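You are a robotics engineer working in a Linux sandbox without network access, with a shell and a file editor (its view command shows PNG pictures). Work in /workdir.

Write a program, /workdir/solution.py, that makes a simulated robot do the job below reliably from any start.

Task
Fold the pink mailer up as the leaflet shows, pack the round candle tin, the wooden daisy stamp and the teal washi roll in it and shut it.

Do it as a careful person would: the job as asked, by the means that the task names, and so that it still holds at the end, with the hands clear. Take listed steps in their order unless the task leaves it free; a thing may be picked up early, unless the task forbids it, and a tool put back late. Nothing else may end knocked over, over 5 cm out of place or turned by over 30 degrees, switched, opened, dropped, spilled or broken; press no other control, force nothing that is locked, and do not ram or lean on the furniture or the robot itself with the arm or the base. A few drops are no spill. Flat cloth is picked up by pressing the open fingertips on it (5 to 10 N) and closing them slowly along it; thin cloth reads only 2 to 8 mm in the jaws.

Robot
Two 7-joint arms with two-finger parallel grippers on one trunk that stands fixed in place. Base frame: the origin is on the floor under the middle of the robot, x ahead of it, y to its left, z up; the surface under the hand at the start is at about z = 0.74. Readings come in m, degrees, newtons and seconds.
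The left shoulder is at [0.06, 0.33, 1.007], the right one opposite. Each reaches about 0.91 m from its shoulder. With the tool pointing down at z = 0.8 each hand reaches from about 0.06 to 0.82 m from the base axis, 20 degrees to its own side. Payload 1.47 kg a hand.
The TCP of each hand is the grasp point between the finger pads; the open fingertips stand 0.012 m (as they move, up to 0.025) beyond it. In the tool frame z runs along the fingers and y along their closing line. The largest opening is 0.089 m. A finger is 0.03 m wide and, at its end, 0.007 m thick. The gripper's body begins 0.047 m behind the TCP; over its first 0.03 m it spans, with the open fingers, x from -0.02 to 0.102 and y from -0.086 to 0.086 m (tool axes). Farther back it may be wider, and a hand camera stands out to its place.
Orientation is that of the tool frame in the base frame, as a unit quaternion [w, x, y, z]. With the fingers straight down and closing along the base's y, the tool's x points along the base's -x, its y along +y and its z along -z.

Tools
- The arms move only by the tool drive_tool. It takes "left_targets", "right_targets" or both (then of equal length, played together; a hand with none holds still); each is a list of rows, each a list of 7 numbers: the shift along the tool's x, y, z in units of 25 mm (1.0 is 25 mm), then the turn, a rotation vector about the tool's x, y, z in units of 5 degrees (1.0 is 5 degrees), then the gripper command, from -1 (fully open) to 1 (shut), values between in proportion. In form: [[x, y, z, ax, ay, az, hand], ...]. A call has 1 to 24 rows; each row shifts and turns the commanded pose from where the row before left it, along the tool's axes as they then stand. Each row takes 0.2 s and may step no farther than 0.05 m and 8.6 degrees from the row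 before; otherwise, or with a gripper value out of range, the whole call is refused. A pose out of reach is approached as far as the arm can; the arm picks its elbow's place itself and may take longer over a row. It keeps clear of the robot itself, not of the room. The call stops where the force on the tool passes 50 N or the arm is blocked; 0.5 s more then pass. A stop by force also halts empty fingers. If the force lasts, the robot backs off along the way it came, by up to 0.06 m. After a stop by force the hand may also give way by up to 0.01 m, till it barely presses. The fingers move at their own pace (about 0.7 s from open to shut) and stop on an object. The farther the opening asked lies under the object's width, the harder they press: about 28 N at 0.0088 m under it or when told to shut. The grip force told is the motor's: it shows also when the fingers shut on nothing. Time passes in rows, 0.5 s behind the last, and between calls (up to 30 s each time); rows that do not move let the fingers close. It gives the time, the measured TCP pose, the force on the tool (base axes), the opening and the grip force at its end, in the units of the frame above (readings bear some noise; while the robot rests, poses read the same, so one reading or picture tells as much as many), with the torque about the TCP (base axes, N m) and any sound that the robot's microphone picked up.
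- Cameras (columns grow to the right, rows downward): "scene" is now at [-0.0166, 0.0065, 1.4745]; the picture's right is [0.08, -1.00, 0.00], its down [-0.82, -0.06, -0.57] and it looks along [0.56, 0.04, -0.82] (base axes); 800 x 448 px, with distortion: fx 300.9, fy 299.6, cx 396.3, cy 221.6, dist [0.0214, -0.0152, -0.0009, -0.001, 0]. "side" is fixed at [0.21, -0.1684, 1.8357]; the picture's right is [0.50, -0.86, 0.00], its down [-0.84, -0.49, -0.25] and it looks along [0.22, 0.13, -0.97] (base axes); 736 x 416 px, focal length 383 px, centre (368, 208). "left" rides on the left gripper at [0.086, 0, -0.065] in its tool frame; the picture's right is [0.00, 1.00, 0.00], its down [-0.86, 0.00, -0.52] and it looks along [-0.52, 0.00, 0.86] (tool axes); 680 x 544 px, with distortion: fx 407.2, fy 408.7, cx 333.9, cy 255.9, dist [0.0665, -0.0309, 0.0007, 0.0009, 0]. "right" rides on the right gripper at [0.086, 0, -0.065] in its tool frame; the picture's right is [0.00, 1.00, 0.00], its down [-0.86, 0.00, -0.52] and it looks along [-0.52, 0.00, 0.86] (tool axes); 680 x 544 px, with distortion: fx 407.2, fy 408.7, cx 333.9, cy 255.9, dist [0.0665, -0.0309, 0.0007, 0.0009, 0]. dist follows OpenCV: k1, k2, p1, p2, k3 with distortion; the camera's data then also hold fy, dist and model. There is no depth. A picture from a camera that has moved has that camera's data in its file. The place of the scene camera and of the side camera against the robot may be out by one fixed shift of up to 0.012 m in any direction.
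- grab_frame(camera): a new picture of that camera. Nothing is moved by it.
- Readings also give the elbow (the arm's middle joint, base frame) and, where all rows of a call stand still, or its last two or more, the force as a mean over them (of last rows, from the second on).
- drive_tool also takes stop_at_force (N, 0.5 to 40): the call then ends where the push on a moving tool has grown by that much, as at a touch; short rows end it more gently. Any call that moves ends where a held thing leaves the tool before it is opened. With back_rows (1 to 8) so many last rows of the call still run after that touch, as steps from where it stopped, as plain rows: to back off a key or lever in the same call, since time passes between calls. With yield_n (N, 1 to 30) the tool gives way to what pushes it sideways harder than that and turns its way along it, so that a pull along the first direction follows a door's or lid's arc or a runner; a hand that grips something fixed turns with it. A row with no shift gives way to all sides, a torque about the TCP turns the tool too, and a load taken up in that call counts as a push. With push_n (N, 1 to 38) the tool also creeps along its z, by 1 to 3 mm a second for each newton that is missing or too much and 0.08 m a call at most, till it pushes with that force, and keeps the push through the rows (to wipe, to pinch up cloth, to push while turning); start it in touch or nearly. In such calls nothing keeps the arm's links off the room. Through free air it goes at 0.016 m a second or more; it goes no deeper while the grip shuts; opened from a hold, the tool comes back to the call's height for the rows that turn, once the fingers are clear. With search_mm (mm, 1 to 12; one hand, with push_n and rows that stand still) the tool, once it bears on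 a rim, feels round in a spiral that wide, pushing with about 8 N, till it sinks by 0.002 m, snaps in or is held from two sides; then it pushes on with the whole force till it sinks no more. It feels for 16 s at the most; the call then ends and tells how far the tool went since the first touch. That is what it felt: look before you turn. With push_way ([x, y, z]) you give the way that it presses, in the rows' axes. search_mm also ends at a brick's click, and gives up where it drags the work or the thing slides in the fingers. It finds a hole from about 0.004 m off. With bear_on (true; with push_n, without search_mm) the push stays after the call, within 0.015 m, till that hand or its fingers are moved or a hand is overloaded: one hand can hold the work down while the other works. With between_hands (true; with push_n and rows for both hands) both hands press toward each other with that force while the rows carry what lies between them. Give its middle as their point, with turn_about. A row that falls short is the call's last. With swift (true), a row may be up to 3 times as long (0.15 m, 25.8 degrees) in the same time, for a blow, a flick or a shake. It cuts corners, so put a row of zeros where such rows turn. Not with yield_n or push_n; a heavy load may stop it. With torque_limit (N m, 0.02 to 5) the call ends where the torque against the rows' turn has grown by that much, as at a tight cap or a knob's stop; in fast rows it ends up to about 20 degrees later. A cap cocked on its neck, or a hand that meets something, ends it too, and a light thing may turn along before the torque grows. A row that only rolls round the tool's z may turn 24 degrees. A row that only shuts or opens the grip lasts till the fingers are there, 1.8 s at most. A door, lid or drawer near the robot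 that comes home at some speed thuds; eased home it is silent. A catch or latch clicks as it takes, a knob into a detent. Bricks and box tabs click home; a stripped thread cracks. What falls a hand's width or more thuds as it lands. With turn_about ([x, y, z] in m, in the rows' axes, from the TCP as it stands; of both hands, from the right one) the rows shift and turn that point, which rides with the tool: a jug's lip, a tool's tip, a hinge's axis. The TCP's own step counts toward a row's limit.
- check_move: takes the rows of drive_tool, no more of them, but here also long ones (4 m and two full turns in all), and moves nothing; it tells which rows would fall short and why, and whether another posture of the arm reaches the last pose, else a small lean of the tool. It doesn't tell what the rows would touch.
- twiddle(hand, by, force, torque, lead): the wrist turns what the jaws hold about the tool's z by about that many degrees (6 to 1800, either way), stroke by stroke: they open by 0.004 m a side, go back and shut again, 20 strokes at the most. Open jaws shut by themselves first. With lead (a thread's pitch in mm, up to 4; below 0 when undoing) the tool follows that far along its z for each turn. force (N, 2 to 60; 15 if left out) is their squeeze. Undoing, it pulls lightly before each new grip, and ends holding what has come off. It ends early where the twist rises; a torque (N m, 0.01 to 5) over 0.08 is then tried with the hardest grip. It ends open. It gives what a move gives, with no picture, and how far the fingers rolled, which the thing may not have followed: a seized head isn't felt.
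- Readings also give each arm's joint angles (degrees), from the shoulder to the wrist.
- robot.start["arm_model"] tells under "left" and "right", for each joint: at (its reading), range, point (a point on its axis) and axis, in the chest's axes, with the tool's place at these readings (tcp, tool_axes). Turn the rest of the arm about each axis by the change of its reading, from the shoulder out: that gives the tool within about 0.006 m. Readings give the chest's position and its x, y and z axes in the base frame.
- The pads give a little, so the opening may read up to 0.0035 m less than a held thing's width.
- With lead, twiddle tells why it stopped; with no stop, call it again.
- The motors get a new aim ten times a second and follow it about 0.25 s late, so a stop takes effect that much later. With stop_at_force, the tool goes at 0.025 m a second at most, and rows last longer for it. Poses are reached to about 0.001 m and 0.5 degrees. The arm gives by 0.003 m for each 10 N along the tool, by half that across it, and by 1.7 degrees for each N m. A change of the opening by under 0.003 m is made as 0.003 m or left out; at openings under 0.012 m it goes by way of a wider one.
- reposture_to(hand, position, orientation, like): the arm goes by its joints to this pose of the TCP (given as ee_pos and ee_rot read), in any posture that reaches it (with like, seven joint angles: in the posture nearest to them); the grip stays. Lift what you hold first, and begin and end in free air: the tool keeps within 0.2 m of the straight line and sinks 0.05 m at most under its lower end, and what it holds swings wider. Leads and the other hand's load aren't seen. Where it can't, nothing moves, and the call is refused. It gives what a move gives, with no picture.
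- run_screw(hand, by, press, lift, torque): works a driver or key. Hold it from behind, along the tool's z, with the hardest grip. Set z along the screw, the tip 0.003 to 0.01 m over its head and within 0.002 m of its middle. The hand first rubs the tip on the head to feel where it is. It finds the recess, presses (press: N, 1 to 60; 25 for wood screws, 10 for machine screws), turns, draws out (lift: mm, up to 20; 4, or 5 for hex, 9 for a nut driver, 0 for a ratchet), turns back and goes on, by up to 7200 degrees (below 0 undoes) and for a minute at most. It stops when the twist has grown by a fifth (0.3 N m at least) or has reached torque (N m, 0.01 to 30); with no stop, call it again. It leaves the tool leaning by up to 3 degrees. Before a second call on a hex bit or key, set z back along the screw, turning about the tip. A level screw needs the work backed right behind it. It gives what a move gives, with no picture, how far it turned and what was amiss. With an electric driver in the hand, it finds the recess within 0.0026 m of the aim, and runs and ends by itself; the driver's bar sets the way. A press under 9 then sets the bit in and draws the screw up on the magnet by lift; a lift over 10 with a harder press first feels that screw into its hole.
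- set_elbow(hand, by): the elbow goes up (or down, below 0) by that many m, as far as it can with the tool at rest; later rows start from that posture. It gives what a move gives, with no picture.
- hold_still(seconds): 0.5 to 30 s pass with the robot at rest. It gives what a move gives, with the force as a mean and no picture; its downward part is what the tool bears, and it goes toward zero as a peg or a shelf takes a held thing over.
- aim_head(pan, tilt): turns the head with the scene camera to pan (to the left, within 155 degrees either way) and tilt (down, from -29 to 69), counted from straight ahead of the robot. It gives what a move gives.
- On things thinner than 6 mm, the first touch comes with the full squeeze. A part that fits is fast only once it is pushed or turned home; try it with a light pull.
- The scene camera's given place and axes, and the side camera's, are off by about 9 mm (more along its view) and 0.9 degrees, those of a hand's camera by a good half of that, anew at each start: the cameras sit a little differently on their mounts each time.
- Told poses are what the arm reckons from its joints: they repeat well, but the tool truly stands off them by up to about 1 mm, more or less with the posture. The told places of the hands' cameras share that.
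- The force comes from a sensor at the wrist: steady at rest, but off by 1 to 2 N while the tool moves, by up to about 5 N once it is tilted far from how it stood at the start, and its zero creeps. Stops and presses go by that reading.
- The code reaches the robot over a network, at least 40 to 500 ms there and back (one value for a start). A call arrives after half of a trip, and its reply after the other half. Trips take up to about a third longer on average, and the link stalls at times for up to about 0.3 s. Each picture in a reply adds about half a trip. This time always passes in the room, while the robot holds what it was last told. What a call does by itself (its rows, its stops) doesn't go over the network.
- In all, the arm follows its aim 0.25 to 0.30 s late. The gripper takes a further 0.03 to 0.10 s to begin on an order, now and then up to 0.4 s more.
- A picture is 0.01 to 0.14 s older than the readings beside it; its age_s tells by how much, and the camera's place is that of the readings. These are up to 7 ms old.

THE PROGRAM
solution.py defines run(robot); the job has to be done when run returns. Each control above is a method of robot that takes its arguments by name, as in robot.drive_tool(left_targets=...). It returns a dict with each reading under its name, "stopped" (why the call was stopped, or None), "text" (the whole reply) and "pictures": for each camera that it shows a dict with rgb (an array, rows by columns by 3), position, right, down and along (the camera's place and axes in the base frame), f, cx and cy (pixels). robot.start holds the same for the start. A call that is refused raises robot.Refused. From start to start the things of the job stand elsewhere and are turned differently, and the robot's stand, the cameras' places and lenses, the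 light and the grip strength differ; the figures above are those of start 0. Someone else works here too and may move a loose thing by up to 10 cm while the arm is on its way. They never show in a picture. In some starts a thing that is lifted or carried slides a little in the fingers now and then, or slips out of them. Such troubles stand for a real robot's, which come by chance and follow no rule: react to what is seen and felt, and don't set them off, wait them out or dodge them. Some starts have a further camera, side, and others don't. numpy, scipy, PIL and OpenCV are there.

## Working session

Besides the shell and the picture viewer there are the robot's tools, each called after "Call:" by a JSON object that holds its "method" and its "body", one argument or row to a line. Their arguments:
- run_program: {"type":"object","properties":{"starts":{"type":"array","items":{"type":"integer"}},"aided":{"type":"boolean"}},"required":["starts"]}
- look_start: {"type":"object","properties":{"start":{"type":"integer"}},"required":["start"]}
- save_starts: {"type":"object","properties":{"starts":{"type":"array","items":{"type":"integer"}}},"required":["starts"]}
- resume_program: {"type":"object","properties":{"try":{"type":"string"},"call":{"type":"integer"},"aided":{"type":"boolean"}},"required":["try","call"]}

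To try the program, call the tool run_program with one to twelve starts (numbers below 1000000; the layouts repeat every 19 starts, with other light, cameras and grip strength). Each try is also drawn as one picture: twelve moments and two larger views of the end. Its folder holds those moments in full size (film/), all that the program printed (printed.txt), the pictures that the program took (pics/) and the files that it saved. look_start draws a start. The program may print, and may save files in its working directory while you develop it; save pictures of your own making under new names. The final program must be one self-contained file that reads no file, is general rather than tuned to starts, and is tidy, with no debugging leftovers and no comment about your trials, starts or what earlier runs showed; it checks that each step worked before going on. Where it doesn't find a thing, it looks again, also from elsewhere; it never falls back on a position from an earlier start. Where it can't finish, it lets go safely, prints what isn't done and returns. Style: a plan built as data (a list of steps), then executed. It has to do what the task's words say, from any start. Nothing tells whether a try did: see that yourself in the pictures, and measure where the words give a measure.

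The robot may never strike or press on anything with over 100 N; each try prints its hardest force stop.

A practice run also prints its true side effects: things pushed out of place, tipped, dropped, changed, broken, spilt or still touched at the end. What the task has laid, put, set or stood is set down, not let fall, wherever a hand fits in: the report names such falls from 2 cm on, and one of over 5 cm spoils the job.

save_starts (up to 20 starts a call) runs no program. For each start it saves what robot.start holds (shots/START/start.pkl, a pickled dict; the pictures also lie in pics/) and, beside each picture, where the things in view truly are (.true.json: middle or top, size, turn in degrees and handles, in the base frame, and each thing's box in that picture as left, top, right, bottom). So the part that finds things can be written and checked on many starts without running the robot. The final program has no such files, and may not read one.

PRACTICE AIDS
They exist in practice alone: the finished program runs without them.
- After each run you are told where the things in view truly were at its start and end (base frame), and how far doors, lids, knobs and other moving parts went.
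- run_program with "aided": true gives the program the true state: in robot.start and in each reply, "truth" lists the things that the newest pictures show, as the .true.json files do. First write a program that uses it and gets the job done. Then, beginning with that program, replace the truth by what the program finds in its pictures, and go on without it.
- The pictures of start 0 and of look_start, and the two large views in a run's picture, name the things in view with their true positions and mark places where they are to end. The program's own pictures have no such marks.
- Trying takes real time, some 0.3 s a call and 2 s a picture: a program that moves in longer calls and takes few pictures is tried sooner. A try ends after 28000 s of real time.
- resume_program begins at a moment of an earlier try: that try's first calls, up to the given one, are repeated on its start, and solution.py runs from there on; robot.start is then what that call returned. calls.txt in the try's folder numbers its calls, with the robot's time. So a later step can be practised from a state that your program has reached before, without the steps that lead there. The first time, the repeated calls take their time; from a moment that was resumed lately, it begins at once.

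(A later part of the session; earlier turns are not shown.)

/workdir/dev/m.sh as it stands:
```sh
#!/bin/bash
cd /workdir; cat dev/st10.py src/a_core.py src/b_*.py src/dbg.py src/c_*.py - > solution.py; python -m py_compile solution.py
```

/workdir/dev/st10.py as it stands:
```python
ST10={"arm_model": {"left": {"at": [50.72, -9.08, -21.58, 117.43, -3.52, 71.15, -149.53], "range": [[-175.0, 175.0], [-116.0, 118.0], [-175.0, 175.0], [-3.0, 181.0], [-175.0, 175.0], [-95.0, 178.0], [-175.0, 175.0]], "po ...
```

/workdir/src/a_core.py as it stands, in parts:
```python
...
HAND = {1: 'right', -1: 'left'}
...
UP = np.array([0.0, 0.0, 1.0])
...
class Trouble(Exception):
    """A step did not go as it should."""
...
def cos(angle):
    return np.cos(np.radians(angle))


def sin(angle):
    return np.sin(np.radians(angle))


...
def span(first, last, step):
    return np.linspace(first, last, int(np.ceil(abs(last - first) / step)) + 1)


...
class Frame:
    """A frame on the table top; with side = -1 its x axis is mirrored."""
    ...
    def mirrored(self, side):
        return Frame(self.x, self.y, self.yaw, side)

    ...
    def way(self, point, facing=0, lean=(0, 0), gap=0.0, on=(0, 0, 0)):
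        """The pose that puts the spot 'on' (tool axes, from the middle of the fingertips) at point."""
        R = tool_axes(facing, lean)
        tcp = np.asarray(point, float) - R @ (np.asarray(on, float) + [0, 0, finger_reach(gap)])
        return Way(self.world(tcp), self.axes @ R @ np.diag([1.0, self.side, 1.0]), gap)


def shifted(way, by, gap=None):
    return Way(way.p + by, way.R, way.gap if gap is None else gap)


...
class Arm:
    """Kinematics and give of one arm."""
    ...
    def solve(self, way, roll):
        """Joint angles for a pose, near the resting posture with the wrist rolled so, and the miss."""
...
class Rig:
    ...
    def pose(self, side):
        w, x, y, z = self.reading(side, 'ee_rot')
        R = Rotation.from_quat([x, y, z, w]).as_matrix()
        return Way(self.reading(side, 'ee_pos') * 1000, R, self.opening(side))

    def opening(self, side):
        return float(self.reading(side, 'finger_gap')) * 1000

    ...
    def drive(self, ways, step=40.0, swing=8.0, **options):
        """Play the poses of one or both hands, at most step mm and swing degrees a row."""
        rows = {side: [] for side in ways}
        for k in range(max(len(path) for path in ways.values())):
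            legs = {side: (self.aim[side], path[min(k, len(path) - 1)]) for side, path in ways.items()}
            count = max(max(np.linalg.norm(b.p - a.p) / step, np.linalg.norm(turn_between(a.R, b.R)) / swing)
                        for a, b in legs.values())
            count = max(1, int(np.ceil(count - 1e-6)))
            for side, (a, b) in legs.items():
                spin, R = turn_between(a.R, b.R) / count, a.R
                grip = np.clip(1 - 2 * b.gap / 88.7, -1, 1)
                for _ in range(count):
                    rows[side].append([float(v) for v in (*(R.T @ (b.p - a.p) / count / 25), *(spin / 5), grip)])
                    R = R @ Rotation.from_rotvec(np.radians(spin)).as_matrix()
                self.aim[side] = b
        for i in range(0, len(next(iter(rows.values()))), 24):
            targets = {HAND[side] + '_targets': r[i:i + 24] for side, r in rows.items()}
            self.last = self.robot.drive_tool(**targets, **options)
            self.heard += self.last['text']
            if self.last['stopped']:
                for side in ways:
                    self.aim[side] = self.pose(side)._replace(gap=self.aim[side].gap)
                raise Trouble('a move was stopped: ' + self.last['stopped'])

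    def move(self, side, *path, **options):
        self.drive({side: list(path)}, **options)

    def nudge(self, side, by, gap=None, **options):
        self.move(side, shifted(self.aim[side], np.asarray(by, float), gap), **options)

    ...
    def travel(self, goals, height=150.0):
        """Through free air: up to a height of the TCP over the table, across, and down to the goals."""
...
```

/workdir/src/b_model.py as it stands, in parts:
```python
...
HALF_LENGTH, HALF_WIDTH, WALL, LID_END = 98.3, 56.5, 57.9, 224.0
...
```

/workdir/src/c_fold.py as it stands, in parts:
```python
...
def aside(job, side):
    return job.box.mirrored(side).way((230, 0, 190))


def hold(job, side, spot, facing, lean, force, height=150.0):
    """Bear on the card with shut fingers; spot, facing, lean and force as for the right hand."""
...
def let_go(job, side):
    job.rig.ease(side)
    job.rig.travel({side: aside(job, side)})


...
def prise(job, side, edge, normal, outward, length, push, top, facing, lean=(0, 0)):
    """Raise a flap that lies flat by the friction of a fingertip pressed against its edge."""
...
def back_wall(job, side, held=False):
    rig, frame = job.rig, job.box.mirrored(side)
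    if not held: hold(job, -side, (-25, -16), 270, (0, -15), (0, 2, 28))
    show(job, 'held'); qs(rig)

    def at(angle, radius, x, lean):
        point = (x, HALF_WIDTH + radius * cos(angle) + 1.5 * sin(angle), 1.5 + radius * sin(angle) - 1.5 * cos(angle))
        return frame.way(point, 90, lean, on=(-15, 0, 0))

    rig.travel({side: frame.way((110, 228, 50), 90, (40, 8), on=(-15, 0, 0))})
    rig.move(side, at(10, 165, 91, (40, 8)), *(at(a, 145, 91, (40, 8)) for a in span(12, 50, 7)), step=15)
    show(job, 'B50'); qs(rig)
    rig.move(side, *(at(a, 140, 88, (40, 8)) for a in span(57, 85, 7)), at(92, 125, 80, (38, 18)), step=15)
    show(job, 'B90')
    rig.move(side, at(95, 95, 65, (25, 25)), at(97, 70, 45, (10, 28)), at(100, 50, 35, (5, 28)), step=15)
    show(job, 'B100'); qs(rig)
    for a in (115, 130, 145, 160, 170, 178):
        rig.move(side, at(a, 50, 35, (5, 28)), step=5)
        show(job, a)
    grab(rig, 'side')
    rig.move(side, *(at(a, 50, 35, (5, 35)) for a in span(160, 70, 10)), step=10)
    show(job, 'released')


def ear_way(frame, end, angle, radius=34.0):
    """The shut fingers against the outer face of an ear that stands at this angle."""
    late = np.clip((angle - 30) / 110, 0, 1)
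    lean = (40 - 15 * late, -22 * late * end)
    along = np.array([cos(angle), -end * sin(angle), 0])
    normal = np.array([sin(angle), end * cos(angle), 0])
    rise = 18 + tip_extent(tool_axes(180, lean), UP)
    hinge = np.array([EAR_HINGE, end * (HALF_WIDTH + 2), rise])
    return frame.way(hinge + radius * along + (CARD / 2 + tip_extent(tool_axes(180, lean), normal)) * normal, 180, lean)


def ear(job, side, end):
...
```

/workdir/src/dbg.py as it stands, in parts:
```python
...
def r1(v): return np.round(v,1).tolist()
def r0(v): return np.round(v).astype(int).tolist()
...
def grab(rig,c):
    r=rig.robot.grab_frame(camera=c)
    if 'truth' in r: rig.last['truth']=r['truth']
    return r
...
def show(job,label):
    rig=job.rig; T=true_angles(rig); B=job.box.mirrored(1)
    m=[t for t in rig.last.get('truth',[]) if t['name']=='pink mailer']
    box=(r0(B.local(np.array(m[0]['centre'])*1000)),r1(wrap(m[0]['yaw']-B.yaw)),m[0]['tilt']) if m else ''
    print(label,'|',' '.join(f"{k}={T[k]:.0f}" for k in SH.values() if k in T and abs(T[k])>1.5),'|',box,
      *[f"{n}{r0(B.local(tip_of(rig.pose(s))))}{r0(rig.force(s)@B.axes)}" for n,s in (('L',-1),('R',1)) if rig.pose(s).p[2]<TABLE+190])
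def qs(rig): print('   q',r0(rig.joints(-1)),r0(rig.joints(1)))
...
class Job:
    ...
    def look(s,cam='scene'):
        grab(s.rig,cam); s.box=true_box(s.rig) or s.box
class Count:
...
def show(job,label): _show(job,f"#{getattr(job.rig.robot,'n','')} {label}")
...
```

Call:
{"method": "resume_program", "body": {
  "try": "runs/035_start10",
  "call": 62,
  "aided": true
}}

```text
start 10: the program ran to its end; ended at 199 s after 32 calls; force stops 0; side effects: wj mailer is still touched; picture: runs/036_start10/film.png
truly, at the start (base frame, m): pink mailer middle [0.484, -0.014, 0.741], turned -90.0 degrees; round candle tin middle [0.559, -0.463, 0.751], turned 125.0 degrees; pink mailer inside top [0.488, -0.014, 0.743], turned -90.0 degrees; wooden daisy stamp middle [0.558, 0.318, 0.749], turned 98.0 degrees; washi roll middle [0.74, -0.199, 0.748], turned 161.0 degrees; pink mailer left outer wall middle [0.483, 0.114, 0.741], turned to -0.0 degrees (shut 90.0, open 0.0); pink mailer left wall top middle [0.483, 0.146, 0.741], turned to 0.0 degrees (shut 90.0, open 0.0); pink mailer left front ear middle [0.399, 0.106, 0.741], turned to -0.0 degrees (shut 90.0, open 0.0); pink mailer left inner wall middle [0.483, 0.178, 0.741], turned to 0.0 degrees (shut 90.0, open 0.0); pink mailer right inner wall middle [0.485, -0.205, 0.741], turned to 0.0 degrees (shut 90.0, open 0.0); washi roll middle [0.47, 0.26, 0.748], turned 0.0 degrees; pink mailer left back ear middle [0.567, 0.106, 0.741], turned to 0.0 degrees (shut 90.0, open 0.0); pink mailer right wall top middle [0.484, -0.174, 0.741], turned to 0.0 degrees (shut 90.0, open 0.0); pink mailer right front ear middle [0.4, -0.134, 0.741], turned to -0.0 degrees (shut 90.0, open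 0.0); pink mailer front wall middle [0.399, -0.014, 0.741], turned to 0.0 degrees (shut 90.0, open 0.0); pink mailer right outer wall middle [0.484, -0.141, 0.741], turned to -0.0 degrees (shut 90.0, open 0.0)
truly, at the end (base frame, m): pink mailer middle [0.441, -0.007, 0.741], turned -131.0 degrees; round candle tin middle [0.559, -0.463, 0.751], turned 125.0 degrees; pink mailer inside top [0.444, -0.01, 0.743], turned -131.0 degrees; wooden daisy stamp middle [0.558, 0.318, 0.749], turned 98.0 degrees; washi roll middle [0.74, -0.199, 0.748], turned 161.0 degrees; pink mailer front wall middle [0.396, 0.032, 0.77], turned to 82.6 degrees (shut 90.0, open 0.0); pink mailer back wall middle [0.488, -0.048, 0.77], turned to 79.1 degrees (shut 90.0, open 0.0); pink mailer left outer wall middle [0.524, 0.089, 0.742], turned to 0.6 degrees (shut 90.0, open 0.0); pink mailer left front ear middle [0.461, 0.129, 0.767], turned to -34.2 degrees (shut 90.0, open 0.0); pink mailer left back ear middle [0.572, 0.036, 0.767], turned to -22.9 degrees (shut 90.0, open 0.0); pink mailer left wall top middle [0.546, 0.114, 0.742], turned to 0.0 degrees (shut 90.0, open 0.0); pink mailer lid middle [0.513, -0.069, 0.846], turned to -18.4 degrees (shut 90.0, open 0.0); pink mailer left lid wing middle [0.584, 0.013, 0.847], turned to -1.4 degrees (shut 90.0, open 0.0); pink mailer left inner wall middle [0.566, 0.138, 0.742], turned to -0.0 degrees (shut 90.0, open 0.0); pink mailer right lid wing middle [0.437, -0.143, 0.852], turned to 27.9 degrees (shut 90.0, open 0.0); pink mailer right outer wall middle [0.358, -0.104, 0.742], turned to 0.0 degrees (shut 90.0, open 0.0)
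truly, parts that move: pink mailer left outer wall turns from 90 (shut) to 0 (open) degrees: -0 at the start, -0 to 3.1 on the way, 0.6 at the end; pink mailer left wall top turns from 90 (shut) to 0 (open) degrees: 0 at the start, 0 to 0 on the way, 0 at the end; pink mailer left front ear turns from 90 (shut) to 0 (open) degrees: -0 at the start, -36 to -0 on the way, -34.2 at the end; pink mailer left inner wall turns from 90 (shut) to 0 (open) degrees: 0 at the start, 0 to 0 on the way, -0 at the end; pink mailer right inner wall turns from 90 (shut) to 0 (open) degrees: 0 at the start, 0 to 0 on the way, 0 at the end; pink mailer left back ear turns from 90 (shut) to 0 (open) degrees: 0 at the start, -51.2 to 0.5 on the way, -22.9 at the end; pink mailer right wall top turns from 90 (shut) to 0 (open) degrees: 0 at the start, 0 to 0.5 on the way, 0.5 at the end; pink mailer right front ear turns from 90 (shut) to 0 (open) degrees: -0 at the start, -36.1 to -0 on the way, -36 at the end
#64 clear | F=80 B=85 eLF=-36 eRF=-36 eRB=-23 lid=-27 | ([0, 0, 1], 0.0, 0) L[24, -15, 6][0, 1, 29] R[51, 104, 39][0, 0, 0]
#70 free | F=80 B=87 eLB=-23 eRB=-23 lid=-24 | ([0, 0, 2], 0.0, 0) R[51, 112, 79][0, 0, 0]
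#74 held | F=80 B=86 eLF=-36 eLB=-23 eRB=-23 lid=-24 | ([0, -1, 1], 0.0, 0) L[-42, -3, 8][-1, -1, 29] R[51, 111, 79][0, 0, 0]
#77 e90 | F=80 B=84 eLF=-36 eLB=-23 eRB=-6 lid=-25 wR=37 | ([-4, -35, 1], -39.0, 0) L[-43, -5, 9][-1, -3, 30] R[111, -25, 28][6, -3, 2]
#78 e150 | F=83 B=108 eLF=-32 eLB=-23 eRB=-6 oL=2 lid=-54 wR=57 | ([-12, -22, 5], -32.0, 2) L[-54, 1, 10][-15, 0, 34] R[88, -21, 31][31, -2, 10]
#79 165 | F=83 B=109 eLF=-33 eLB=-23 eRB=-6 oL=3 lid=-54 wR=55 | ([-17, -24, 6], -35.0, 3) L[-57, 2, 10][-20, -1, 36] R[81, -28, 32][32, 0, 10]
#80 175 | F=84 B=110 eLF=-34 eLB=-23 eRB=-6 oL=3 lid=-55 wR=52 | ([-22, -27, 6], -37.0, 3) L[-58, 2, 10][-20, -1, 36] R[76, -34, 32][28, 2, 10]
#81 185 | F=84 B=110 eLF=-34 eLB=-23 eRB=-6 oL=3 lid=-56 wR=51 | ([-24, -28, 7], -38.0, 3) L[-58, 2, 10][-21, -1, 37] R[74, -37, 32][26, 3, 9]
#82 back | F=83 B=78 eLF=-34 eLB=-23 wR=28 | ([-21, -27, 1], -37.0, 0) L[-53, 2, 8][-12, 2, 30] R[128, -42, 27][1, 0, -1]
#85 e90 | F=83 B=99 eLF=-34 eLB=-23 eRB=-6 lid=-17 wR=28 | ([-20, -26, 1], -37.0, 0) L[-52, 2, 8][-11, 3, 29] R[109, 24, 26][0, 0, 0]
   LIMIT right [17, 16, 15, 134, 118, 4, -172]
#86 e150 | F=83 B=112 eLF=-34 eLB=-23 eRB=-6 lid=-13 wR=28 | ([-20, -26, 1], -37.0, 0) L[-52, 2, 8][-11, 3, 29] R[71, 31, 26][0, 0, 0]
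#87 165 | F=83 B=111 eLF=-34 eLB=-23 eRB=-6 lid=-13 wR=28 | ([-20, -26, 1], -37.0, 0) L[-52, 2, 8][-11, 2, 30] R[64, 40, 25][0, 0, 0]
#88 175 | F=83 B=109 eLF=-34 eLB=-23 eRB=-6 lid=-13 wR=28 | ([-20, -26, 1], -37.0, 0) L[-52, 2, 8][-11, 2, 30] R[61, 48, 26][0, 0, 0]
#89 185 | F=83 B=108 eLF=-34 eLB=-23 eRB=-6 lid=-13 wR=28 | ([-20, -26, 1], -37.0, 0) L[-52, 2, 8][-11, 3, 29] R[59, 52, 25][0, 0, 0]
#90 back | F=83 B=84 eLF=-34 eLB=-23 eRB=-6 lid=-17 wR=28 | ([-20, -26, 1], -37.0, 0) L[-52, 2, 8][-12, 2, 30] R[128, 42, 27][0, 0, 0]
#94 ears | F=83 B=79 eLF=-34 eLB=-23 lid=-18 wR=28 | ([0, 0, 1], 0.0, 0) L[-42, 3, 8][-10, -5, 30]
```

```bash
cd /workdir; dev/m.sh <<'E'
@guarded
def run(robot):
    job=Job(Count(robot,62)); rig=job.rig; job.look(); fr=job.box
    rig.move(1,fr.way((60,115,40),90,(10,40)),fr.way((190,120,50),90,(35,30)))
    print(rig.last['text'][:900]); print(rig.last.keys())
E
python - <<'E'
exec(open('/workdir/dev/clr.py').read())
A=Arm(ST10,'right'); print(A.low,A.high)
fr=Frame(474,-32,-92)
for w in (fr.way((35,88,39),90,(5,35)),fr.way((51,104,39),90,(8,38)),fr.way((60,115,40),90,(10,40))):
    q,e=A.solve(w,20); print(r0(q),r1(e))
E
```

```text
[-175. -116. -175.   -3. -175.  -95. -175.] [175. 118. 175. 181. 175. 178. 175.]
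[18, 62, 2, 50, 15, 99, 20] 0.0
[15, 74, 4, 30, 16, 110, 20] 0.0
[13, 86, 13, 9, 10, 120, 22] 12.0
```

Call:
{"method": "resume_program", "body": {
  "try": "runs/035_start10",
  "call": 62,
  "aided": true
}}

```text
start 10: the program ran to its end; ended at 134 s after 2 calls; force stops 0; side effects: wj mailer is still touched; wj mailer flap is still touched; picture: runs/037_start10/film.png
truly, at the start (base frame, m): pink mailer middle [0.484, -0.014, 0.741], turned -90.0 degrees; round candle tin middle [0.559, -0.463, 0.751], turned 125.0 degrees; pink mailer inside top [0.488, -0.014, 0.743], turned -90.0 degrees; wooden daisy stamp middle [0.558, 0.318, 0.749], turned 98.0 degrees; washi roll middle [0.74, -0.199, 0.748], turned 161.0 degrees; pink mailer left outer wall middle [0.483, 0.114, 0.741], turned to -0.0 degrees (shut 90.0, open 0.0); pink mailer left wall top middle [0.483, 0.146, 0.741], turned to 0.0 degrees (shut 90.0, open 0.0); pink mailer left front ear middle [0.399, 0.106, 0.741], turned to -0.0 degrees (shut 90.0, open 0.0); pink mailer left inner wall middle [0.483, 0.178, 0.741], turned to 0.0 degrees (shut 90.0, open 0.0); pink mailer right inner wall middle [0.485, -0.205, 0.741], turned to 0.0 degrees (shut 90.0, open 0.0); washi roll middle [0.47, 0.26, 0.748], turned 0.0 degrees; pink mailer left back ear middle [0.567, 0.106, 0.741], turned to 0.0 degrees (shut 90.0, open 0.0); pink mailer right wall top middle [0.484, -0.174, 0.741], turned to 0.0 degrees (shut 90.0, open 0.0); pink mailer right front ear middle [0.4, -0.134, 0.741], turned to -0.0 degrees (shut 90.0, open 0.0); pink mailer front wall middle [0.399, -0.014, 0.741], turned to 0.0 degrees (shut 90.0, open 0.0); pink mailer right outer wall middle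 [0.484, -0.141, 0.741], turned to -0.0 degrees (shut 90.0, open 0.0)
truly, at the end (base frame, m): pink mailer middle [0.474, -0.032, 0.741], turned -92.0 degrees; round candle tin middle [0.559, -0.463, 0.751], turned 125.0 degrees; pink mailer inside top [0.478, -0.032, 0.743], turned -92.0 degrees; wooden daisy stamp middle [0.558, 0.318, 0.749], turned 98.0 degrees; washi roll middle [0.74, -0.199, 0.748], turned 161.0 degrees; pink mailer front wall middle [0.413, -0.03, 0.77], turned to 80.3 degrees (shut 90.0, open 0.0); pink mailer right lid wing middle [0.563, -0.143, 0.847], turned to 1.1 degrees (shut 90.0, open 0.0); pink mailer lid middle [0.565, -0.034, 0.846], turned to -27.4 degrees (shut 90.0, open 0.0); pink mailer back wall middle [0.533, -0.034, 0.771], turned to 84.8 degrees (shut 90.0, open 0.0); pink mailer right back ear middle [0.54, -0.152, 0.768], turned to -23.0 degrees (shut 90.0, open 0.0); pink mailer right front ear middle [0.395, -0.145, 0.766], turned to -36.1 degrees (shut 90.0, open 0.0); pink mailer right outer wall middle [0.471, -0.159, 0.742], turned to 0.0 degrees (shut 90.0, open 0.0); pink mailer tuck flap middle [0.608, -0.036, 0.913], turned to -0.0 degrees (shut 90.0, open 0.0); pink mailer right wall top middle [0.47, -0.192, 0.742], turned to -0.0 degrees (shut 90.0, open 0.0); pink mailer left front ear middle [0.402, 0.085, 0.766], turned to -36.0 degrees (shut 90.0, open 0.0); pink mailer left outer wall middle [0.477, 0.095, 0.741], turned to 0.0 degrees (shut 90.0, open 0.0)
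truly, parts that move: pink mailer left outer wall turns from 90 (shut) to 0 (open) degrees: -0 at the start, -0 to -0 on the way, 0 at the end; pink mailer left wall top turns from 90 (shut) to 0 (open) degrees: 0 at the start, 0 to 0 on the way, 0 at the end; pink mailer left front ear turns from 90 (shut) to 0 (open) degrees: -0 at the start, -36 to -0 on the way, -36 at the end; pink mailer left inner wall turns from 90 (shut) to 0 (open) degrees: 0 at the start, 0 to 0 on the way, 0 at the end; pink mailer right inner wall turns from 90 (shut) to 0 (open) degrees: 0 at the start, 0 to 0 on the way, 0 at the end; pink mailer left back ear turns from 90 (shut) to 0 (open) degrees: 0 at the start, 0 to 0 on the way, 0 at the end; pink mailer right wall top turns from 90 (shut) to 0 (open) degrees: 0 at the start, 0 to 0 on the way, -0 at the end; pink mailer right front ear turns from 90 (shut) to 0 (open) degrees: -0 at the start, -36.1 to -0 on the way, -36.1 at the end
time: 134.1
left_ee_pos: [0.4519, -0.0542, 0.7695]
left_ee_rot: [0.137, 0.015, 0.99, -0.014]
left_wrist_force: [0.8, 0.0, 29.1]
left_wrist_torque: [0.15, 0.16, 0.02]
left_finger_gap: 0.0
left_finger_force: 22.2
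left_joint angles: [41.4, 26.9, 4.1, 120.4, -30.9, 23.1, -109.3]
left_elbow: [0.1921, 0.2091, 1.2442]
right_ee_pos: [0.5903, -0.0902, 0.7976]
right_ee_rot: [-0.074, 0.942, -0.015, -0.327]
right_wrist_force: [-0.2, 0.2, -0.3]
right_wrist_torque: [-0.05, -0.01, 0.03]
right_finger_gap: 0.0
right_finger_force: 23.0
right_joint angles: [14.3, 79.7, 8.4, 19.8, 12.4, 114.2, 21.9]
right_elbow: [0.346, -0.2489, 1.008]
right hand out of reach, approached as far as the arm can: row 2 (row 2: the arm is stretched; short by 0.015 m and 3.0 degrees)
right joints allow a turn about the tool's z of: [160.0, -200.0]
chest position: [-0.0004, 0.0, 1.0069]
chest axes: [[1.0, -0.0001, 0.0004], [0.000
dict_keys(['stopped', 'text', 'time', 'left_ee_pos', 'left_ee_rot', 'left_wrist_force', 'left_wrist_torque', 'left_finger_gap', 'left_finger_force', 'left_joint angles', 'left_elbow', 'right_ee_pos', 'right_ee_rot', 'right_wrist_force', 'right_wrist_torque', 'right_finger_gap', 'right_finger_force', 'right_joint angles', 'right_elbow', 'right hand out of reach, approached as far as the arm can', "right joints allow a turn about the tool's z of", 'chest position', 'chest axes', 'head pan, tilt', 'truth', 'pictures'])
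```

```bash
cd /workdir; python - <<'E'
s=open('src/a_core.py').read()
s=s.replace("""            if self.last['stopped']:
                for side in ways:
                    self.aim[side] = self.pose(side)._replace(gap=self.aim[side].gap)
                raise Trouble('a move was stopped: ' + self.last['stopped'])""","""            if self.last['stopped'] or 'out of reach' in self.last['text']:
                for side in ways:
                    self.aim[side] = self.pose(side)._replace(gap=self.aim[side].gap)
                raise Trouble('a move fell short: ' + (self.last['stopped'] or 'out of reach'))""")
open('src/a_core.py','w').write(s)
E
sed -n 9,19p runs/031_start10/calls.txt
dev/m.sh <<'E'
@guarded
def run(robot):
    job=Job(Count(robot,12)); rig=job.rig; job.look(); frame=job.box; side=1
    hold(job, -side, (5, 16), 0, (30, 5), (0, -3, 28))
    def at(y, z, lean): return frame.way((55, y, z), 90, (0, lean), on=(15, 0, 0))
    def arc(angle): return at(-HALF_WIDTH - 48 * cos(angle) - 1.5 * sin(angle), 1.5 + 48 * sin(angle) - 1.5 * cos(angle), -25)
    rig.travel({side: at(-130, 20, -25)})
    rig.move(side, at(-125, -17, -25), at(-104, -17, -25), *map(arc, span(-10, 40, 10)), step=10); show(job,40)
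    def go(*A):
        for a,b in zip(A,A[1:]): rig.move(side,*map(arc,span(a,b,10)),step=12); show(job,b)
    go(40,90,30,90,30,90,70,90,70,90,70,90,30)
    rig.move(side,*map(arc,[50,70,90,80,90,80,90,80,90,80,90,80,90,80,90]),step=12); show(job,'wiggle'); go(90,40)
E
```

```text
9 21.1 s drive_tool
10 22.4 s drive_tool
11 24.7 s drive_tool
12 24.9 s grab_frame
13 28.2 s drive_tool
14 29.5 s drive_tool
15 31.4 s drive_tool
16 32.3 s drive_tool
17 36.3 s drive_tool
18 39.6 s drive_tool
19 41.5 s drive_tool
```

Call:
{"method": "resume_program", "body": {
  "try": "runs/031_start10",
  "call": 12,
  "aided": true
}}

```text
start 10: the program ran to its end; ended at 67 s after 21 calls; force stops 0; side effects: wj mailer is still touched; picture: runs/038_start10/film.png
truly, at the start (base frame, m): pink mailer middle [0.484, -0.014, 0.741], turned -90.0 degrees; round candle tin middle [0.559, -0.463, 0.751], turned 125.0 degrees; pink mailer inside top [0.488, -0.014, 0.743], turned -90.0 degrees; wooden daisy stamp middle [0.558, 0.318, 0.749], turned 98.0 degrees; washi roll middle [0.74, -0.199, 0.748], turned 161.0 degrees; pink mailer left outer wall middle [0.483, 0.114, 0.741], turned to -0.0 degrees (shut 90.0, open 0.0); pink mailer left wall top middle [0.483, 0.146, 0.741], turned to 0.0 degrees (shut 90.0, open 0.0); pink mailer left front ear middle [0.399, 0.106, 0.741], turned to -0.0 degrees (shut 90.0, open 0.0); pink mailer left inner wall middle [0.483, 0.178, 0.741], turned to 0.0 degrees (shut 90.0, open 0.0); pink mailer right inner wall middle [0.485, -0.205, 0.741], turned to 0.0 degrees (shut 90.0, open 0.0); washi roll middle [0.47, 0.26, 0.748], turned 0.0 degrees; pink mailer left back ear middle [0.567, 0.106, 0.741],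 turned to 0.0 degrees (shut 90.0, open 0.0); pink mailer right wall top middle [0.484, -0.174, 0.741], turned to 0.0 degrees (shut 90.0, open 0.0); pink mailer right front ear middle [0.4, -0.134, 0.741], turned to -0.0 degrees (shut 90.0, open 0.0); pink mailer front wall middle [0.399, -0.014, 0.741], turned to 0.0 degrees (shut 90.0, open 0.0); pink mailer right outer wall middle [0.484, -0.141, 0.741], turned to -0.0 degrees (shut 90.0, open 0.0)
truly, at the end (base frame, m): pink mailer middle [0.445, -0.03, 0.741], turned -90.0 degrees; round candle tin middle [0.559, -0.463, 0.751], turned 125.0 degrees; pink mailer inside top [0.449, -0.03, 0.743], turned -90.0 degrees; wooden daisy stamp middle [0.558, 0.318, 0.749], turned 98.0 degrees; washi roll middle [0.74, -0.199, 0.748], turned 161.0 degrees; pink mailer front wall middle [0.37, -0.03, 0.764], turned to 50.0 degrees (shut 90.0, open 0.0); pink mailer back wall middle [0.531, -0.029, 0.741], turned to 0.0 degrees (shut 90.0, open 0.0); pink mailer right front ear middle [0.372, -0.15, 0.763], turned to 0.7 degrees (shut 90.0, open 0.0); pink mailer left outer wall middle [0.445, 0.098, 0.742], turned to 0.0 degrees (shut 90.0, open 0.0); pink mailer left back ear middle [0.529, 0.09, 0.742], turned to 0.0 degrees (shut 90.0, open 0.0); pink mailer left front ear middle [0.37, 0.09, 0.763], turned to 0.0 degrees (shut 90.0, open 0.0); pink mailer left wall top middle [0.444, 0.13, 0.742], turned to 0.0 degrees (shut 90.0, open 0.0); pink mailer right outer wall middle [0.446, -0.157, 0.742], turned to 0.0 degrees (shut 90.0, open 0.0); pink mailer lid middle [0.615, -0.029, 0.741], turned to -0.0 degrees (shut 90.0, open 0.0); pink mailer right back ear middle [0.53, -0.149, 0.742], turned to 0.0 degrees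 (shut 90.0, open 0.0); pink mailer right wall top middle [0.446, -0.19, 0.742], turned to 0.0 degrees (shut 90.0, open 0.0)
truly, parts that move: pink mailer left outer wall turns from 90 (shut) to 0 (open) degrees: -0 at the start, -0 to -0 on the way, 0 at the end; pink mailer left wall top turns from 90 (shut) to 0 (open) degrees: 0 at the start, 0 to 0 on the way, 0 at the end; pink mailer left front ear turns from 90 (shut) to 0 (open) degrees: -0 at the start, -0 to -0 on the way, 0 at the end; pink mailer left inner wall turns from 90 (shut) to 0 (open) degrees: 0 at the start, 0 to 0 on the way, 0 at the end; pink mailer right inner wall turns from 90 (shut) to 0 (open) degrees: 0 at the start, 0 to 0 on the way, 0 at the end; pink mailer left back ear turns from 90 (shut) to 0 (open) degrees: 0 at the start, 0 to 0.1 on the way, 0 at the end; pink mailer right wall top turns from 90 (shut) to 0 (open) degrees: 0 at the start, 0 to 0 on the way, 0 at the end; pink mailer right front ear turns from 90 (shut) to 0 (open) degrees: -0 at the start, -0 to 0.7 on the way, 0.7 at the end
#19 40 | F=42 | ([0, 0, 1], 0.0, 0) L[-7, 15, 10][0, -2, 28] R[56, -110, 22][0, -3, -3]
#20 90 | F=88 | ([0, 0, 1], 0.0, 0) L[-7, 15, 10][0, -2, 28] R[55, -73, 42][0, -4, -1]
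#21 30 | F=43 | ([0, 0, 1], 0.0, 0) L[-7, 15, 10][0, -2, 27] R[55, -112, 18][0, 0, 0]
#22 90 | F=89 | ([0, 0, 1], 0.0, 0) L[-7, 15, 10][0, -2, 28] R[55, -73, 42][0, -4, -1]
#23 30 | F=46 | ([0, 0, 1], 0.0, 0) L[-7, 15, 10][0, -2, 28] R[55, -112, 18][0, 0, 0]
#24 90 | F=90 | ([0, 0, 1], 0.0, 0) L[-7, 15, 10][1, -2, 27] R[55, -72, 42][-1, -4, -2]
#25 70 | F=70 | ([0, 0, 1], 0.0, 0) L[-7, 15, 10][0, -2, 28] R[55, -88, 39][1, -1, 0]
#26 90 | F=89 | ([0, 0, 1], 0.0, 0) L[-7, 15, 10][1, -2, 27] R[55, -73, 43][0, -4, 0]
#27 70 | F=70 | ([0, 0, 1], 0.0, 0) L[-7, 15, 10][0, -2, 28] R[55, -88, 39][0, -1, -1]
#28 90 | F=89 | ([0, 0, 1], 0.0, 0) L[-7, 15, 10][0, -2, 28] R[55, -73, 42][-1, -3, -1]
#29 70 | F=71 | ([0, 0, 1], 0.0, 0) L[-7, 15, 10][0, -2, 28] R[55, -88, 39][0, 0, -1]
#30 90 | F=89 | ([0, 0, 1], 0.0, 0) L[-7, 15, 10][0, -2, 28] R[55, -73, 42][-1, -3, -1]
#31 30 | F=50 | ([0, 0, 1], 0.0, 0) L[-7, 15, 10][0, -2, 28] R[55, -112, 18][0, 0, 0]
#32 wiggle | F=88 | ([0, 0, 1], 0.0, 0) L[-7, 15, 10][0, -2, 27] R[55, -74, 43][-1, -3, -1]
#33 40 | F=50 | ([0, 0, 1], 0.0, 0) L[-7, 15, 10][0, -2, 28] R[56, -108, 25][0, 0, 0]
```

```bash
cd /workdir; python - <<'E'
s=open('src/c_fold.py').read()
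a=s.index("    rig.move(side, at(95, 95, 65, (25, 25))"); b=s.index("def ear_way")
s=s[:a]+'''    rig.move(side, at(95, 95, 65, (30, 22)), at(97, 70, 50, (25, 24)), at(100, 52, 42, (20, 25)), step=15)
    show(job, 'B100'); qs(rig)
    give = rig.give(side) @ frame.axes
    rig.move(side, *(shifted(at(a, 52, 36, (8, 25)), -give @ [0, 6, up]) for a, up in ((115, 2), (130, 7), (145, 14), (156, 20))), step=5)
    show(job, 'Bover')
    for _ in range(2):
        rig.nudge(side, at(156, 52, 36, (8, 25)).p - rig.pose(side).p, step=3)
        show(job, 'Bover')
    rig.move(side, *(at(a, 50, 38, (10, 27)) for a in span(150, 110, 10)), at(95, 50, 55, (28, 25)), at(75, 55, 75, (42, 22)), step=10)
    show(job, 'released'); qs(rig)
    rig.move(side, *(frame.way(p, 90, (45, 15)) for p in ((95, 118, 35), (180, 125, 50))))
    show(job, 'out')
    rig.travel({side: aside(job, side)})
    let_go(job, -side)


'''+s[b:]
s=s.replace("hold(job, -side, (-25, -16), 270, (0, -15), (0, 2, 28))","hold(job, -side, (-30, -14), 270, (0, -12), (0, 2, 28))")
open('src/c_fold.py','w').write(s)
E
dev/m.sh <<'E'
@guarded
def run(robot):
    job=Job(Count(robot,43)); rig=job.rig; job.look(); job.box=Frame(479,-31,-91)
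    back_wall(job,1)
    job.look(); show(job,'free')
    hold(job,-1,(42,0),0,(25,0),(0,0,28)); show(job,'held')
    ear(job,1,-1); ear(job,1,1)
    rig.travel({1:aside(job,1)}); job.look(); show(job,'ears')
E
```

```text
(no output)
```

Call:
{"method": "resume_program", "body": {
  "try": "runs/034_start10",
  "call": 43,
  "aided": true
}}

```text
start 10: the program ran to its end; ended at 202 s after 45 calls; force stops 0; side effects: wj mailer is still touched; picture: runs/039_start10/film.png
truly, at the start (base frame, m): pink mailer middle [0.484, -0.014, 0.741], turned -90.0 degrees; round candle tin middle [0.559, -0.463, 0.751], turned 125.0 degrees; pink mailer inside top [0.488, -0.014, 0.743], turned -90.0 degrees; wooden daisy stamp middle [0.558, 0.318, 0.749], turned 98.0 degrees; washi roll middle [0.74, -0.199, 0.748], turned 161.0 degrees; pink mailer left outer wall middle [0.483, 0.114, 0.741], turned to -0.0 degrees (shut 90.0, open 0.0); pink mailer left wall top middle [0.483, 0.146, 0.741], turned to 0.0 degrees (shut 90.0, open 0.0); pink mailer left front ear middle [0.399, 0.106, 0.741], turned to -0.0 degrees (shut 90.0, open 0.0); pink mailer left inner wall middle [0.483, 0.178, 0.741], turned to 0.0 degrees (shut 90.0, open 0.0); pink mailer right inner wall middle [0.485, -0.205, 0.741], turned to 0.0 degrees (shut 90.0, open 0.0); washi roll middle [0.47, 0.26, 0.748], turned 0.0 degrees; pink mailer left back ear middle [0.567, 0.106, 0.741], turned to 0.0 degrees (shut 90.0, open 0.0); pink mailer right wall top middle [0.484, -0.174, 0.741], turned to 0.0 degrees (shut 90.0, open 0.0); pink mailer right front ear middle [0.4, -0.134, 0.741], turned to -0.0 degrees (shut 90.0, open 0.0); pink mailer front wall middle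 [0.399, -0.014, 0.741], turned to 0.0 degrees (shut 90.0, open 0.0); pink mailer right outer wall middle [0.484, -0.141, 0.741], turned to -0.0 degrees (shut 90.0, open 0.0)
truly, at the end (base frame, m): pink mailer middle [0.474, -0.032, 0.741], turned -92.0 degrees; round candle tin middle [0.559, -0.463, 0.751], turned 125.0 degrees; pink mailer inside top [0.478, -0.032, 0.743], turned -92.0 degrees; wooden daisy stamp middle [0.558, 0.318, 0.749], turned 98.0 degrees; washi roll middle [0.74, -0.199, 0.748], turned 161.0 degrees; pink mailer front wall middle [0.413, -0.03, 0.77], turned to 80.4 degrees (shut 90.0, open 0.0); pink mailer left outer wall middle [0.478, 0.096, 0.741], turned to 0.0 degrees (shut 90.0, open 0.0); pink mailer back wall middle [0.537, -0.033, 0.77], turned to 78.2 degrees (shut 90.0, open 0.0); pink mailer left front ear middle [0.402, 0.086, 0.766], turned to -36.2 degrees (shut 90.0, open 0.0); pink mailer left back ear middle [0.551, 0.083, 0.766], turned to -28.2 degrees (shut 90.0, open 0.0); pink mailer left wall top middle [0.479, 0.128, 0.742], turned to 0.0 degrees (shut 90.0, open 0.0); pink mailer lid middle [0.58, -0.035, 0.838], turned to -31.2 degrees (shut 90.0, open 0.0); pink mailer left lid wing middle [0.584, 0.074, 0.839], turned to 0.2 degrees (shut 90.0, open 0.0); pink mailer left inner wall middle [0.48, 0.16, 0.742], turned to -0.0 degrees (shut 90.0, open 0.0); pink mailer right back ear middle [0.509, -0.126, 0.774], turned to 93.8 degrees (shut 90.0, open 0.0); pink mailer right front ear middle [0.434, -0.129, 0.773], turned to 81.0 degrees (shut 90.0, open 0.0)
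truly, parts that move: pink mailer left outer wall turns from 90 (shut) to 0 (open) degrees: -0 at the start, -0 to 4.4 on the way, 0 at the end; pink mailer left wall top turns from 90 (shut) to 0 (open) degrees: 0 at the start, 0 to 0 on the way, 0 at the end; pink mailer left front ear turns from 90 (shut) to 0 (open) degrees: -0 at the start, -36.3 to -0 on the way, -36.2 at the end; pink mailer left inner wall turns from 90 (shut) to 0 (open) degrees: 0 at the start, 0 to 0 on the way, -0 at the end; pink mailer right inner wall turns from 90 (shut) to 0 (open) degrees: 0 at the start, 0 to 0 on the way, -0 at the end; pink mailer left back ear turns from 90 (shut) to 0 (open) degrees: 0 at the start, -59.4 to 0.5 on the way, -28.2 at the end; pink mailer right wall top turns from 90 (shut) to 0 (open) degrees: 0 at the start, 0 to 0 on the way, -0 at the end; pink mailer right front ear turns from 90 (shut) to 0 (open) degrees: -0 at the start, -36.2 to 172 on the way, 81 at the end
80 B=147 eLF=-36 eRF=-36 eRB=-26 lid=-65 | ([1, -5, 1], -1.0, 0) L[29, -16, 5][-1, 0, 29] R[35, 24, 21][4, 6, 28]
   NEAR 11 [22, 22]
#55 Bover | F=80 B=155 eRF=-36 eLB=-57 eRB=-57 lid=-74 | ([1, -5, 1], -1.0, 0) L[28, -16, 6][-2, -1, 29] R[35, 21, 16][4, 4, 26]
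   NEAR 10 [22, 22]
#56 Bover | F=80 B=155 eRF=-36 eLB=-59 eRB=-59 lid=-74 | ([1, -5, 1], -1.0, 0) L[28, -16, 6][-2, -1, 29] R[35, 21, 16][4, 2, 25]
#57 released | F=80 B=89 eLF=-36 eRF=-36 eRB=-28 lid=-30 | ([1, -5, 1], -1.0, 0) L[28, -16, 5][-2, 0, 29] R[72, 86, 49][-1, 0, -1]
   q [39, 29, 7, 117, -26, 27, -114] [-5, 42, 14, 94, 38, 69, -14]
#58 out | F=80 B=78 eLF=-36 eRF=-36 eRB=-28 lid=-31 | ([1, -5, 1], -1.0, 0) L[28, -16, 5][-2, 0, 29] R[180, 125, 49][-1, 0, -1]
#64 free | eLF=-36 eRF=-36 eLB=-28 eRB=-28 | ([0, 0, 1], 0.0, 0)
#68 held | F=80 B=78 eLF=-36 eRF=-36 eLB=-28 lid=-31 | ([0, 0, 1], 0.0, 0) L[-43, -2, 8][-1, -1, 28]
#71 e90 | F=92 B=78 eLF=-36 eRF=89 eLB=-28 eRB=-28 | ([0, 0, 1], 0.0, 0) L[-43, -2, 8][0, 0, 27] R[109, -23, 27][1, 0, 1]
#72 e150 | F=80 B=78 eLF=-36 eRF=144 eLB=-28 eRB=-28 | ([0, 0, 1], 0.0, 0) L[-43, -2, 8][-1, -1, 28] R[71, -30, 27][0, 1, 0]
#73 165 | F=80 B=78 eLF=-36 eRF=158 eLB=-28 eRB=-28 | ([0, 0, 1], 0.0, 0) L[-43, -2, 8][-1, -1, 28] R[64, -40, 26][0, 1, 0]
#74 175 | F=80 B=78 eLF=-36 eRF=171 eLB=-28 eRB=-28 | ([0, 0, 1], 0.0, 0) L[-43, -2, 8][-1, -1, 29] R[62, -48, 26][0, 1, 0]
#75 185 | F=80 B=78 eLF=-36 eRF=172 eLB=-28 eRB=-28 | ([0, 0, 1], 0.0, 0) L[-43, -2, 8][-1, -1, 28] R[61, -49, 28][1, 5, 1]
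#76 back | F=80 B=78 eLF=-36 eRF=92 eLB=-28 eRB=-28 | ([0, 0, 1], 0.0, 0) L[-43, -2, 8][-1, -1, 28] R[129, -43, 27][0, 0, 1]
#79 e90 | F=80 B=92 eLF=-36 eRF=92 eLB=-28 eRB=88 | ([0, 0, 1], 0.0, 0) L[-43, -2, 8][-1, -1, 28] R[109, 24, 27][1, 0, 0]
#80 e150 | F=81 B=78 eLF=-36 eRF=95 eLB=-28 eRB=145 | ([0, 0, 1], 0.0, 0) L[-43, -2, 8][-1, -1, 28] R[71, 31, 26][1, 0, 2]
#81 165 | F=80 B=78 eLF=-36 eRF=92 eLB=-28 eRB=159 | ([0, 0, 1], 0.0, 0) L[-43, -2, 8][-1, -1, 28] R[64, 40, 26][0, -1, 0]
#82 175 | F=80 B=78 eLF=-36 eRF=92 eLB=-28 eRB=169 | ([0, 0, 1], 0.0, 0) L[-43, -2, 8][-1, -1, 28] R[62, 47, 26][1, -1, 0]
#83 185 | F=80 B=78 eLF=-36 eRF=92 eLB=-28 eRB=172 lid=-31 | ([0, 0, 1], 0.0, 0) L[-43, -2, 8][-1, -1, 28] R[60, 49, 26][3, -7, 4]
#84 back | F=80 B=78 eLF=-36 eRF=81 eLB=-28 eRB=94 | ([0, 0, 1], 0.0, 0) L[-43, -2, 8][-1, -1, 28] R[128, 42, 27][0, 0, 0]
#88 ears | F=80 B=78 eLF=-36 eRF=81 eLB=-28 eRB=94 lid=-31 | ([0, 0, 1], 0.0, 0) L[-43, -2, 8][-1, -1, 28]
```

```bash
cd /workdir; cat >> src/c_fold.py <<'E'


def side_wall(job, side):
    rig, frame = job.rig, job.box.mirrored(side)
    prise(job, side, (218, 0), (1, 0), (1, 0), 58, 10, 70, 0, (1, 0))
    grab(rig, HAND[side]); show(job, 'set')

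    def under(x, z, lean=25):
        return frame.way((x, 0, z), 0, (lean, 0), on=(-15, 0, 0))

    rig.move(side, under(232, 50), under(226, 15), under(206, 14), step=15)
    for p in ((198, 25), (185, 45), (165, 62), (140, 75), (115, 82), (95, 82)):
        rig.move(side, under(*p), step=10)
        show(job, p)
    rig.move(side, under(75, 79, 15), step=10); show(job, 'top')

    def inner(x, z, gap, facing=90):
        return frame.way((x, 0, z), facing, (0, -15), gap, on=(0, -gap / 2, 0))

    rig.move(side, inner(75, 78, 0, 45), inner(68, 72, 0), step=10); show(job, 'turned')
    for p in ((62, 68, 0), (60, 68, 46), (58, 58, 46), (58, 45, 46), (62, 32, 42), (72, 26, 32), (82, 24, 20), (90, 24, 10), (93, 24, 4)):
        rig.move(side, inner(*p), step=5)
        show(job, f'{p} {rig.opening(side):.1f}')
    rig.move(side, inner(80, 24, 30), step=5); show(job, 'open')
    rig.nudge(side, 60 * UP); grab(rig, HAND[side]); show(job, 'up')
E
dev/m.sh <<'E'
@guarded
def run(robot):
    job=Job(Count(robot,88)); rig=job.rig; job.look()
    side_wall(job,1)
E
```

```text
(no output)
```

Call:
{"method": "resume_program", "body": {
  "try": "runs/039_start10",
  "call": 88,
  "aided": true
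}}

```text
start 10: the program ran to its end; ended at 252 s after 28 calls; force stops 0; side effects: wj mailer is still touched; picture: runs/040_start10/film.png
truly, at the start (base frame, m): pink mailer middle [0.484, -0.014, 0.741], turned -90.0 degrees; round candle tin middle [0.559, -0.463, 0.751], turned 125.0 degrees; pink mailer inside top [0.488, -0.014, 0.743], turned -90.0 degrees; wooden daisy stamp middle [0.558, 0.318, 0.749], turned 98.0 degrees; washi roll middle [0.74, -0.199, 0.748], turned 161.0 degrees; pink mailer left outer wall middle [0.483, 0.114, 0.741], turned to -0.0 degrees (shut 90.0, open 0.0); pink mailer left wall top middle [0.483, 0.146, 0.741], turned to 0.0 degrees (shut 90.0, open 0.0); pink mailer left front ear middle [0.399, 0.106, 0.741], turned to -0.0 degrees (shut 90.0, open 0.0); pink mailer left inner wall middle [0.483, 0.178, 0.741], turned to 0.0 degrees (shut 90.0, open 0.0); pink mailer right inner wall middle [0.485, -0.205, 0.741], turned to 0.0 degrees (shut 90.0, open 0.0); washi roll middle [0.47, 0.26, 0.748], turned 0.0 degrees; pink mailer left back ear middle [0.567, 0.106, 0.741], turned to 0.0 degrees (shut 90.0, open 0.0); pink mailer right wall top middle [0.484, -0.174, 0.741], turned to 0.0 degrees (shut 90.0, open 0.0); pink mailer right front ear middle [0.4, -0.134, 0.741], turned to -0.0 degrees (shut 90.0, open 0.0); pink mailer front wall middle [0.399, -0.014, 0.741], turned to 0.0 degrees (shut 90.0, open 0.0); pink mailer right outer wall middle [0.484, -0.141, 0.741], turned to -0.0 degrees (shut 90.0, open 0.0)
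truly, at the end (base frame, m): pink mailer middle [0.474, -0.031, 0.741], turned -92.0 degrees; round candle tin middle [0.559, -0.463, 0.751], turned 125.0 degrees; pink mailer inside top [0.478, -0.032, 0.743], turned -92.0 degrees; wooden daisy stamp middle [0.558, 0.318, 0.749], turned 98.0 degrees; washi roll middle [0.74, -0.199, 0.748], turned 161.0 degrees; pink mailer right inner wall middle [0.47, -0.174, 0.808], turned to 67.8 degrees (shut 90.0, open 0.0); pink mailer front wall middle [0.413, -0.03, 0.77], turned to 80.4 degrees (shut 90.0, open 0.0); pink mailer left outer wall middle [0.478, 0.096, 0.742], turned to 0.0 degrees (shut 90.0, open 0.0); pink mailer right front ear middle [0.435, -0.124, 0.773], turned to 92.0 degrees (shut 90.0, open 0.0); pink mailer back wall middle [0.537, -0.033, 0.77], turned to 78.1 degrees (shut 90.0, open 0.0); pink mailer right wall top middle [0.47, -0.179, 0.778], turned to 1.1 degrees (shut 90.0, open 0.0); pink mailer right back ear middle [0.509, -0.126, 0.774], turned to 93.8 degrees (shut 90.0, open 0.0); pink mailer right outer wall middle [0.47, -0.153, 0.759], turned to 36.7 degrees (shut 90.0, open 0.0); pink mailer left front ear middle [0.402, 0.086, 0.766], turned to -36.2 degrees (shut 90.0, open 0.0); pink mailer left back ear middle [0.551, 0.083, 0.766], turned to -28.0 degrees (shut 90.0, open 0.0); pink mailer left wall top middle [0.479, 0.128, 0.742], turned to 0.0 degrees (shut 90.0, open 0.0)
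truly, parts that move: pink mailer left outer wall turns from 90 (shut) to 0 (open) degrees: -0 at the start, -0 to 0.8 on the way, 0 at the end; pink mailer left wall top turns from 90 (shut) to 0 (open) degrees: 0 at the start, 0 to 0 on the way, 0 at the end; pink mailer left front ear turns from 90 (shut) to 0 (open) degrees: -0 at the start, -36.3 to -0 on the way, -36.2 at the end; pink mailer left inner wall turns from 90 (shut) to 0 (open) degrees: 0 at the start, 0 to 0 on the way, -0 at the end; pink mailer right inner wall turns from 90 (shut) to 0 (open) degrees: 0 at the start, 0 to 118.1 on the way, 67.8 at the end; pink mailer left back ear turns from 90 (shut) to 0 (open) degrees: 0 at the start, -59.4 to 0.5 on the way, -28 at the end; pink mailer right wall top turns from 90 (shut) to 0 (open) degrees: 0 at the start, 0 to 11.9 on the way, 1.1 at the end; pink mailer right front ear turns from 90 (shut) to 0 (open) degrees: -0 at the start, -36.2 to 172 on the way, 92 at the end
(165, 62) | F=80 B=78 eLF=-36 eRF=81 eLB=-28 eRB=94 oR=17 tR=9 iR=55 | ([0, 0, 1], 0.0, 0) L[-43, -2, 8][0, 0, 27] R[180, -1, 55][1, 1, -1]
#101 (140, 75) | F=80 B=78 eLF=-36 eRF=81 eLB=-28 eRB=94 oR=30 tR=12 iR=66 | ([0, 0, 1], 0.0, 0) L[-43, -2, 8][1, 0, 27] R[155, -1, 68][2, -1, 0]
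#102 (115, 82) | F=80 B=78 eLF=-36 eRF=81 eLB=-28 eRB=94 oR=46 tR=12 iR=71 | ([0, 0, 1], 0.0, 0) L[-43, -2, 8][0, 0, 27] R[130, -1, 75][2, 1, 0]
#103 (95, 82) | F=80 B=78 eLF=-36 eRF=82 eLB=-28 eRB=94 oR=59 tR=12 iR=74 | ([0, 0, 1], 0.0, 0) L[-43, -2, 8][1, 0, 27] R[110, -1, 76][1, 1, 1]
#104 top | F=80 B=78 eLF=-36 eRF=85 eLB=-28 eRB=94 oR=73 tR=11 iR=75 | ([0, 0, 1], 0.0, 0) L[-43, -2, 8][1, 0, 27] R[90, -1, 76][1, 0, 1]
#105 turned | F=80 B=78 eLF=-36 eRF=86 eLB=-28 eRB=94 oR=67 tR=10 iR=97 | ([0, 0, 1], 0.0, 0) L[-43, -2, 8][0, 0, 27] R[69, -1, 72][1, 1, 1]
#106 (62, 68, 0) 0.0 | F=80 B=78 eLF=-36 eRF=86 eLB=-28 eRB=94 oR=70 tR=10 iR=100 | ([0, 0, 1], 0.0, 0) L[-43, -2, 8][0, 0, 27] R[63, 0, 68][1, 0, 1]
#107 (60, 68, 46) 46.0 | F=80 B=78 eLF=-36 eRF=86 eLB=-28 eRB=79 oR=31 tR=9 iR=108 | ([0, 0, 1], 0.0, 0) L[-43, -2, 8][0, 0, 28] R[84, -1, 68][0, 0, 1]
#108 (58, 58, 46) 46.8 | F=80 B=78 eLF=-36 eRF=86 eLB=-28 eRB=80 oR=31 tR=9 iR=114 | ([0, 0, 1], 0.0, 0) L[-43, -2, 8][1, 1, 27] R[82, 0, 62][2, -3, 9]
#109 (58, 45, 46) 49.1 | F=83 B=81 eLF=-36 eRF=128 eLB=-28 eRB=129 oR=50 tR=9 iR=114 | ([0, 0, 1], 0.0, 0) L[-43, -2, 8][0, 0, 27] R[84, 3, 49][3, 3, 6]
#110 (62, 32, 42) 46.0 | F=84 B=83 eLF=-36 eRF=138 eLB=-28 eRB=138 oR=54 tR=8 iR=113 | ([0, 0, 1], 0.0, 0) L[-43, -2, 8][0, 0, 27] R[84, 2, 34][1, 3, 4]
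#111 (72, 26, 32) 34.4 | F=84 B=82 eLF=-36 eRF=129 eLB=-28 eRB=130 oR=52 tR=8 iR=113 | ([0, 0, 1], 0.0, 0) L[-43, -2, 8][0, 0, 27] R[88, 1, 30][0, 1, 7]
#112 (82, 24, 20) 34.4 | F=81 B=80 eLF=-36 eRF=112 eLB=-28 eRB=111 oR=47 tR=8 iR=113 | ([0, 0, 1], 0.0, 0) L[-43, -2, 8][0, 0, 27] R[92, 2, 28][-1, 4, 5]
#113 (90, 24, 10) 34.4 | F=80 B=79 eLF=-36 eRF=109 eLB=-28 eRB=102 oR=45 tR=8 iR=113 | ([0, 0, 1], 0.0, 0) L[-43, -2, 8][0, 0, 27] R[93, 3, 28][-1, 4, 6]
#114 (93, 24, 4) 34.4 | F=80 B=79 eLF=-36 eRF=108 eLB=-28 eRB=102 oR=45 tR=8 iR=113 | ([0, 0, 1], 0.0, 0) L[-43, -2, 8][0, 0, 27] R[94, 3, 28][-1, 4, 6]
#115 open | F=81 B=78 eLF=-36 eRF=113 eLB=-28 eRB=112 oR=41 tR=8 iR=118 | ([0, 0, 1], 0.0, 0) L[-43, -2, 8][0, 0, 27] R[94, 2, 28][-1, 3, 5]
TROUBLE a move fell short: stopped in row 2 (right hand): the held thing left the tool; the commanded pose is now the measured one
```

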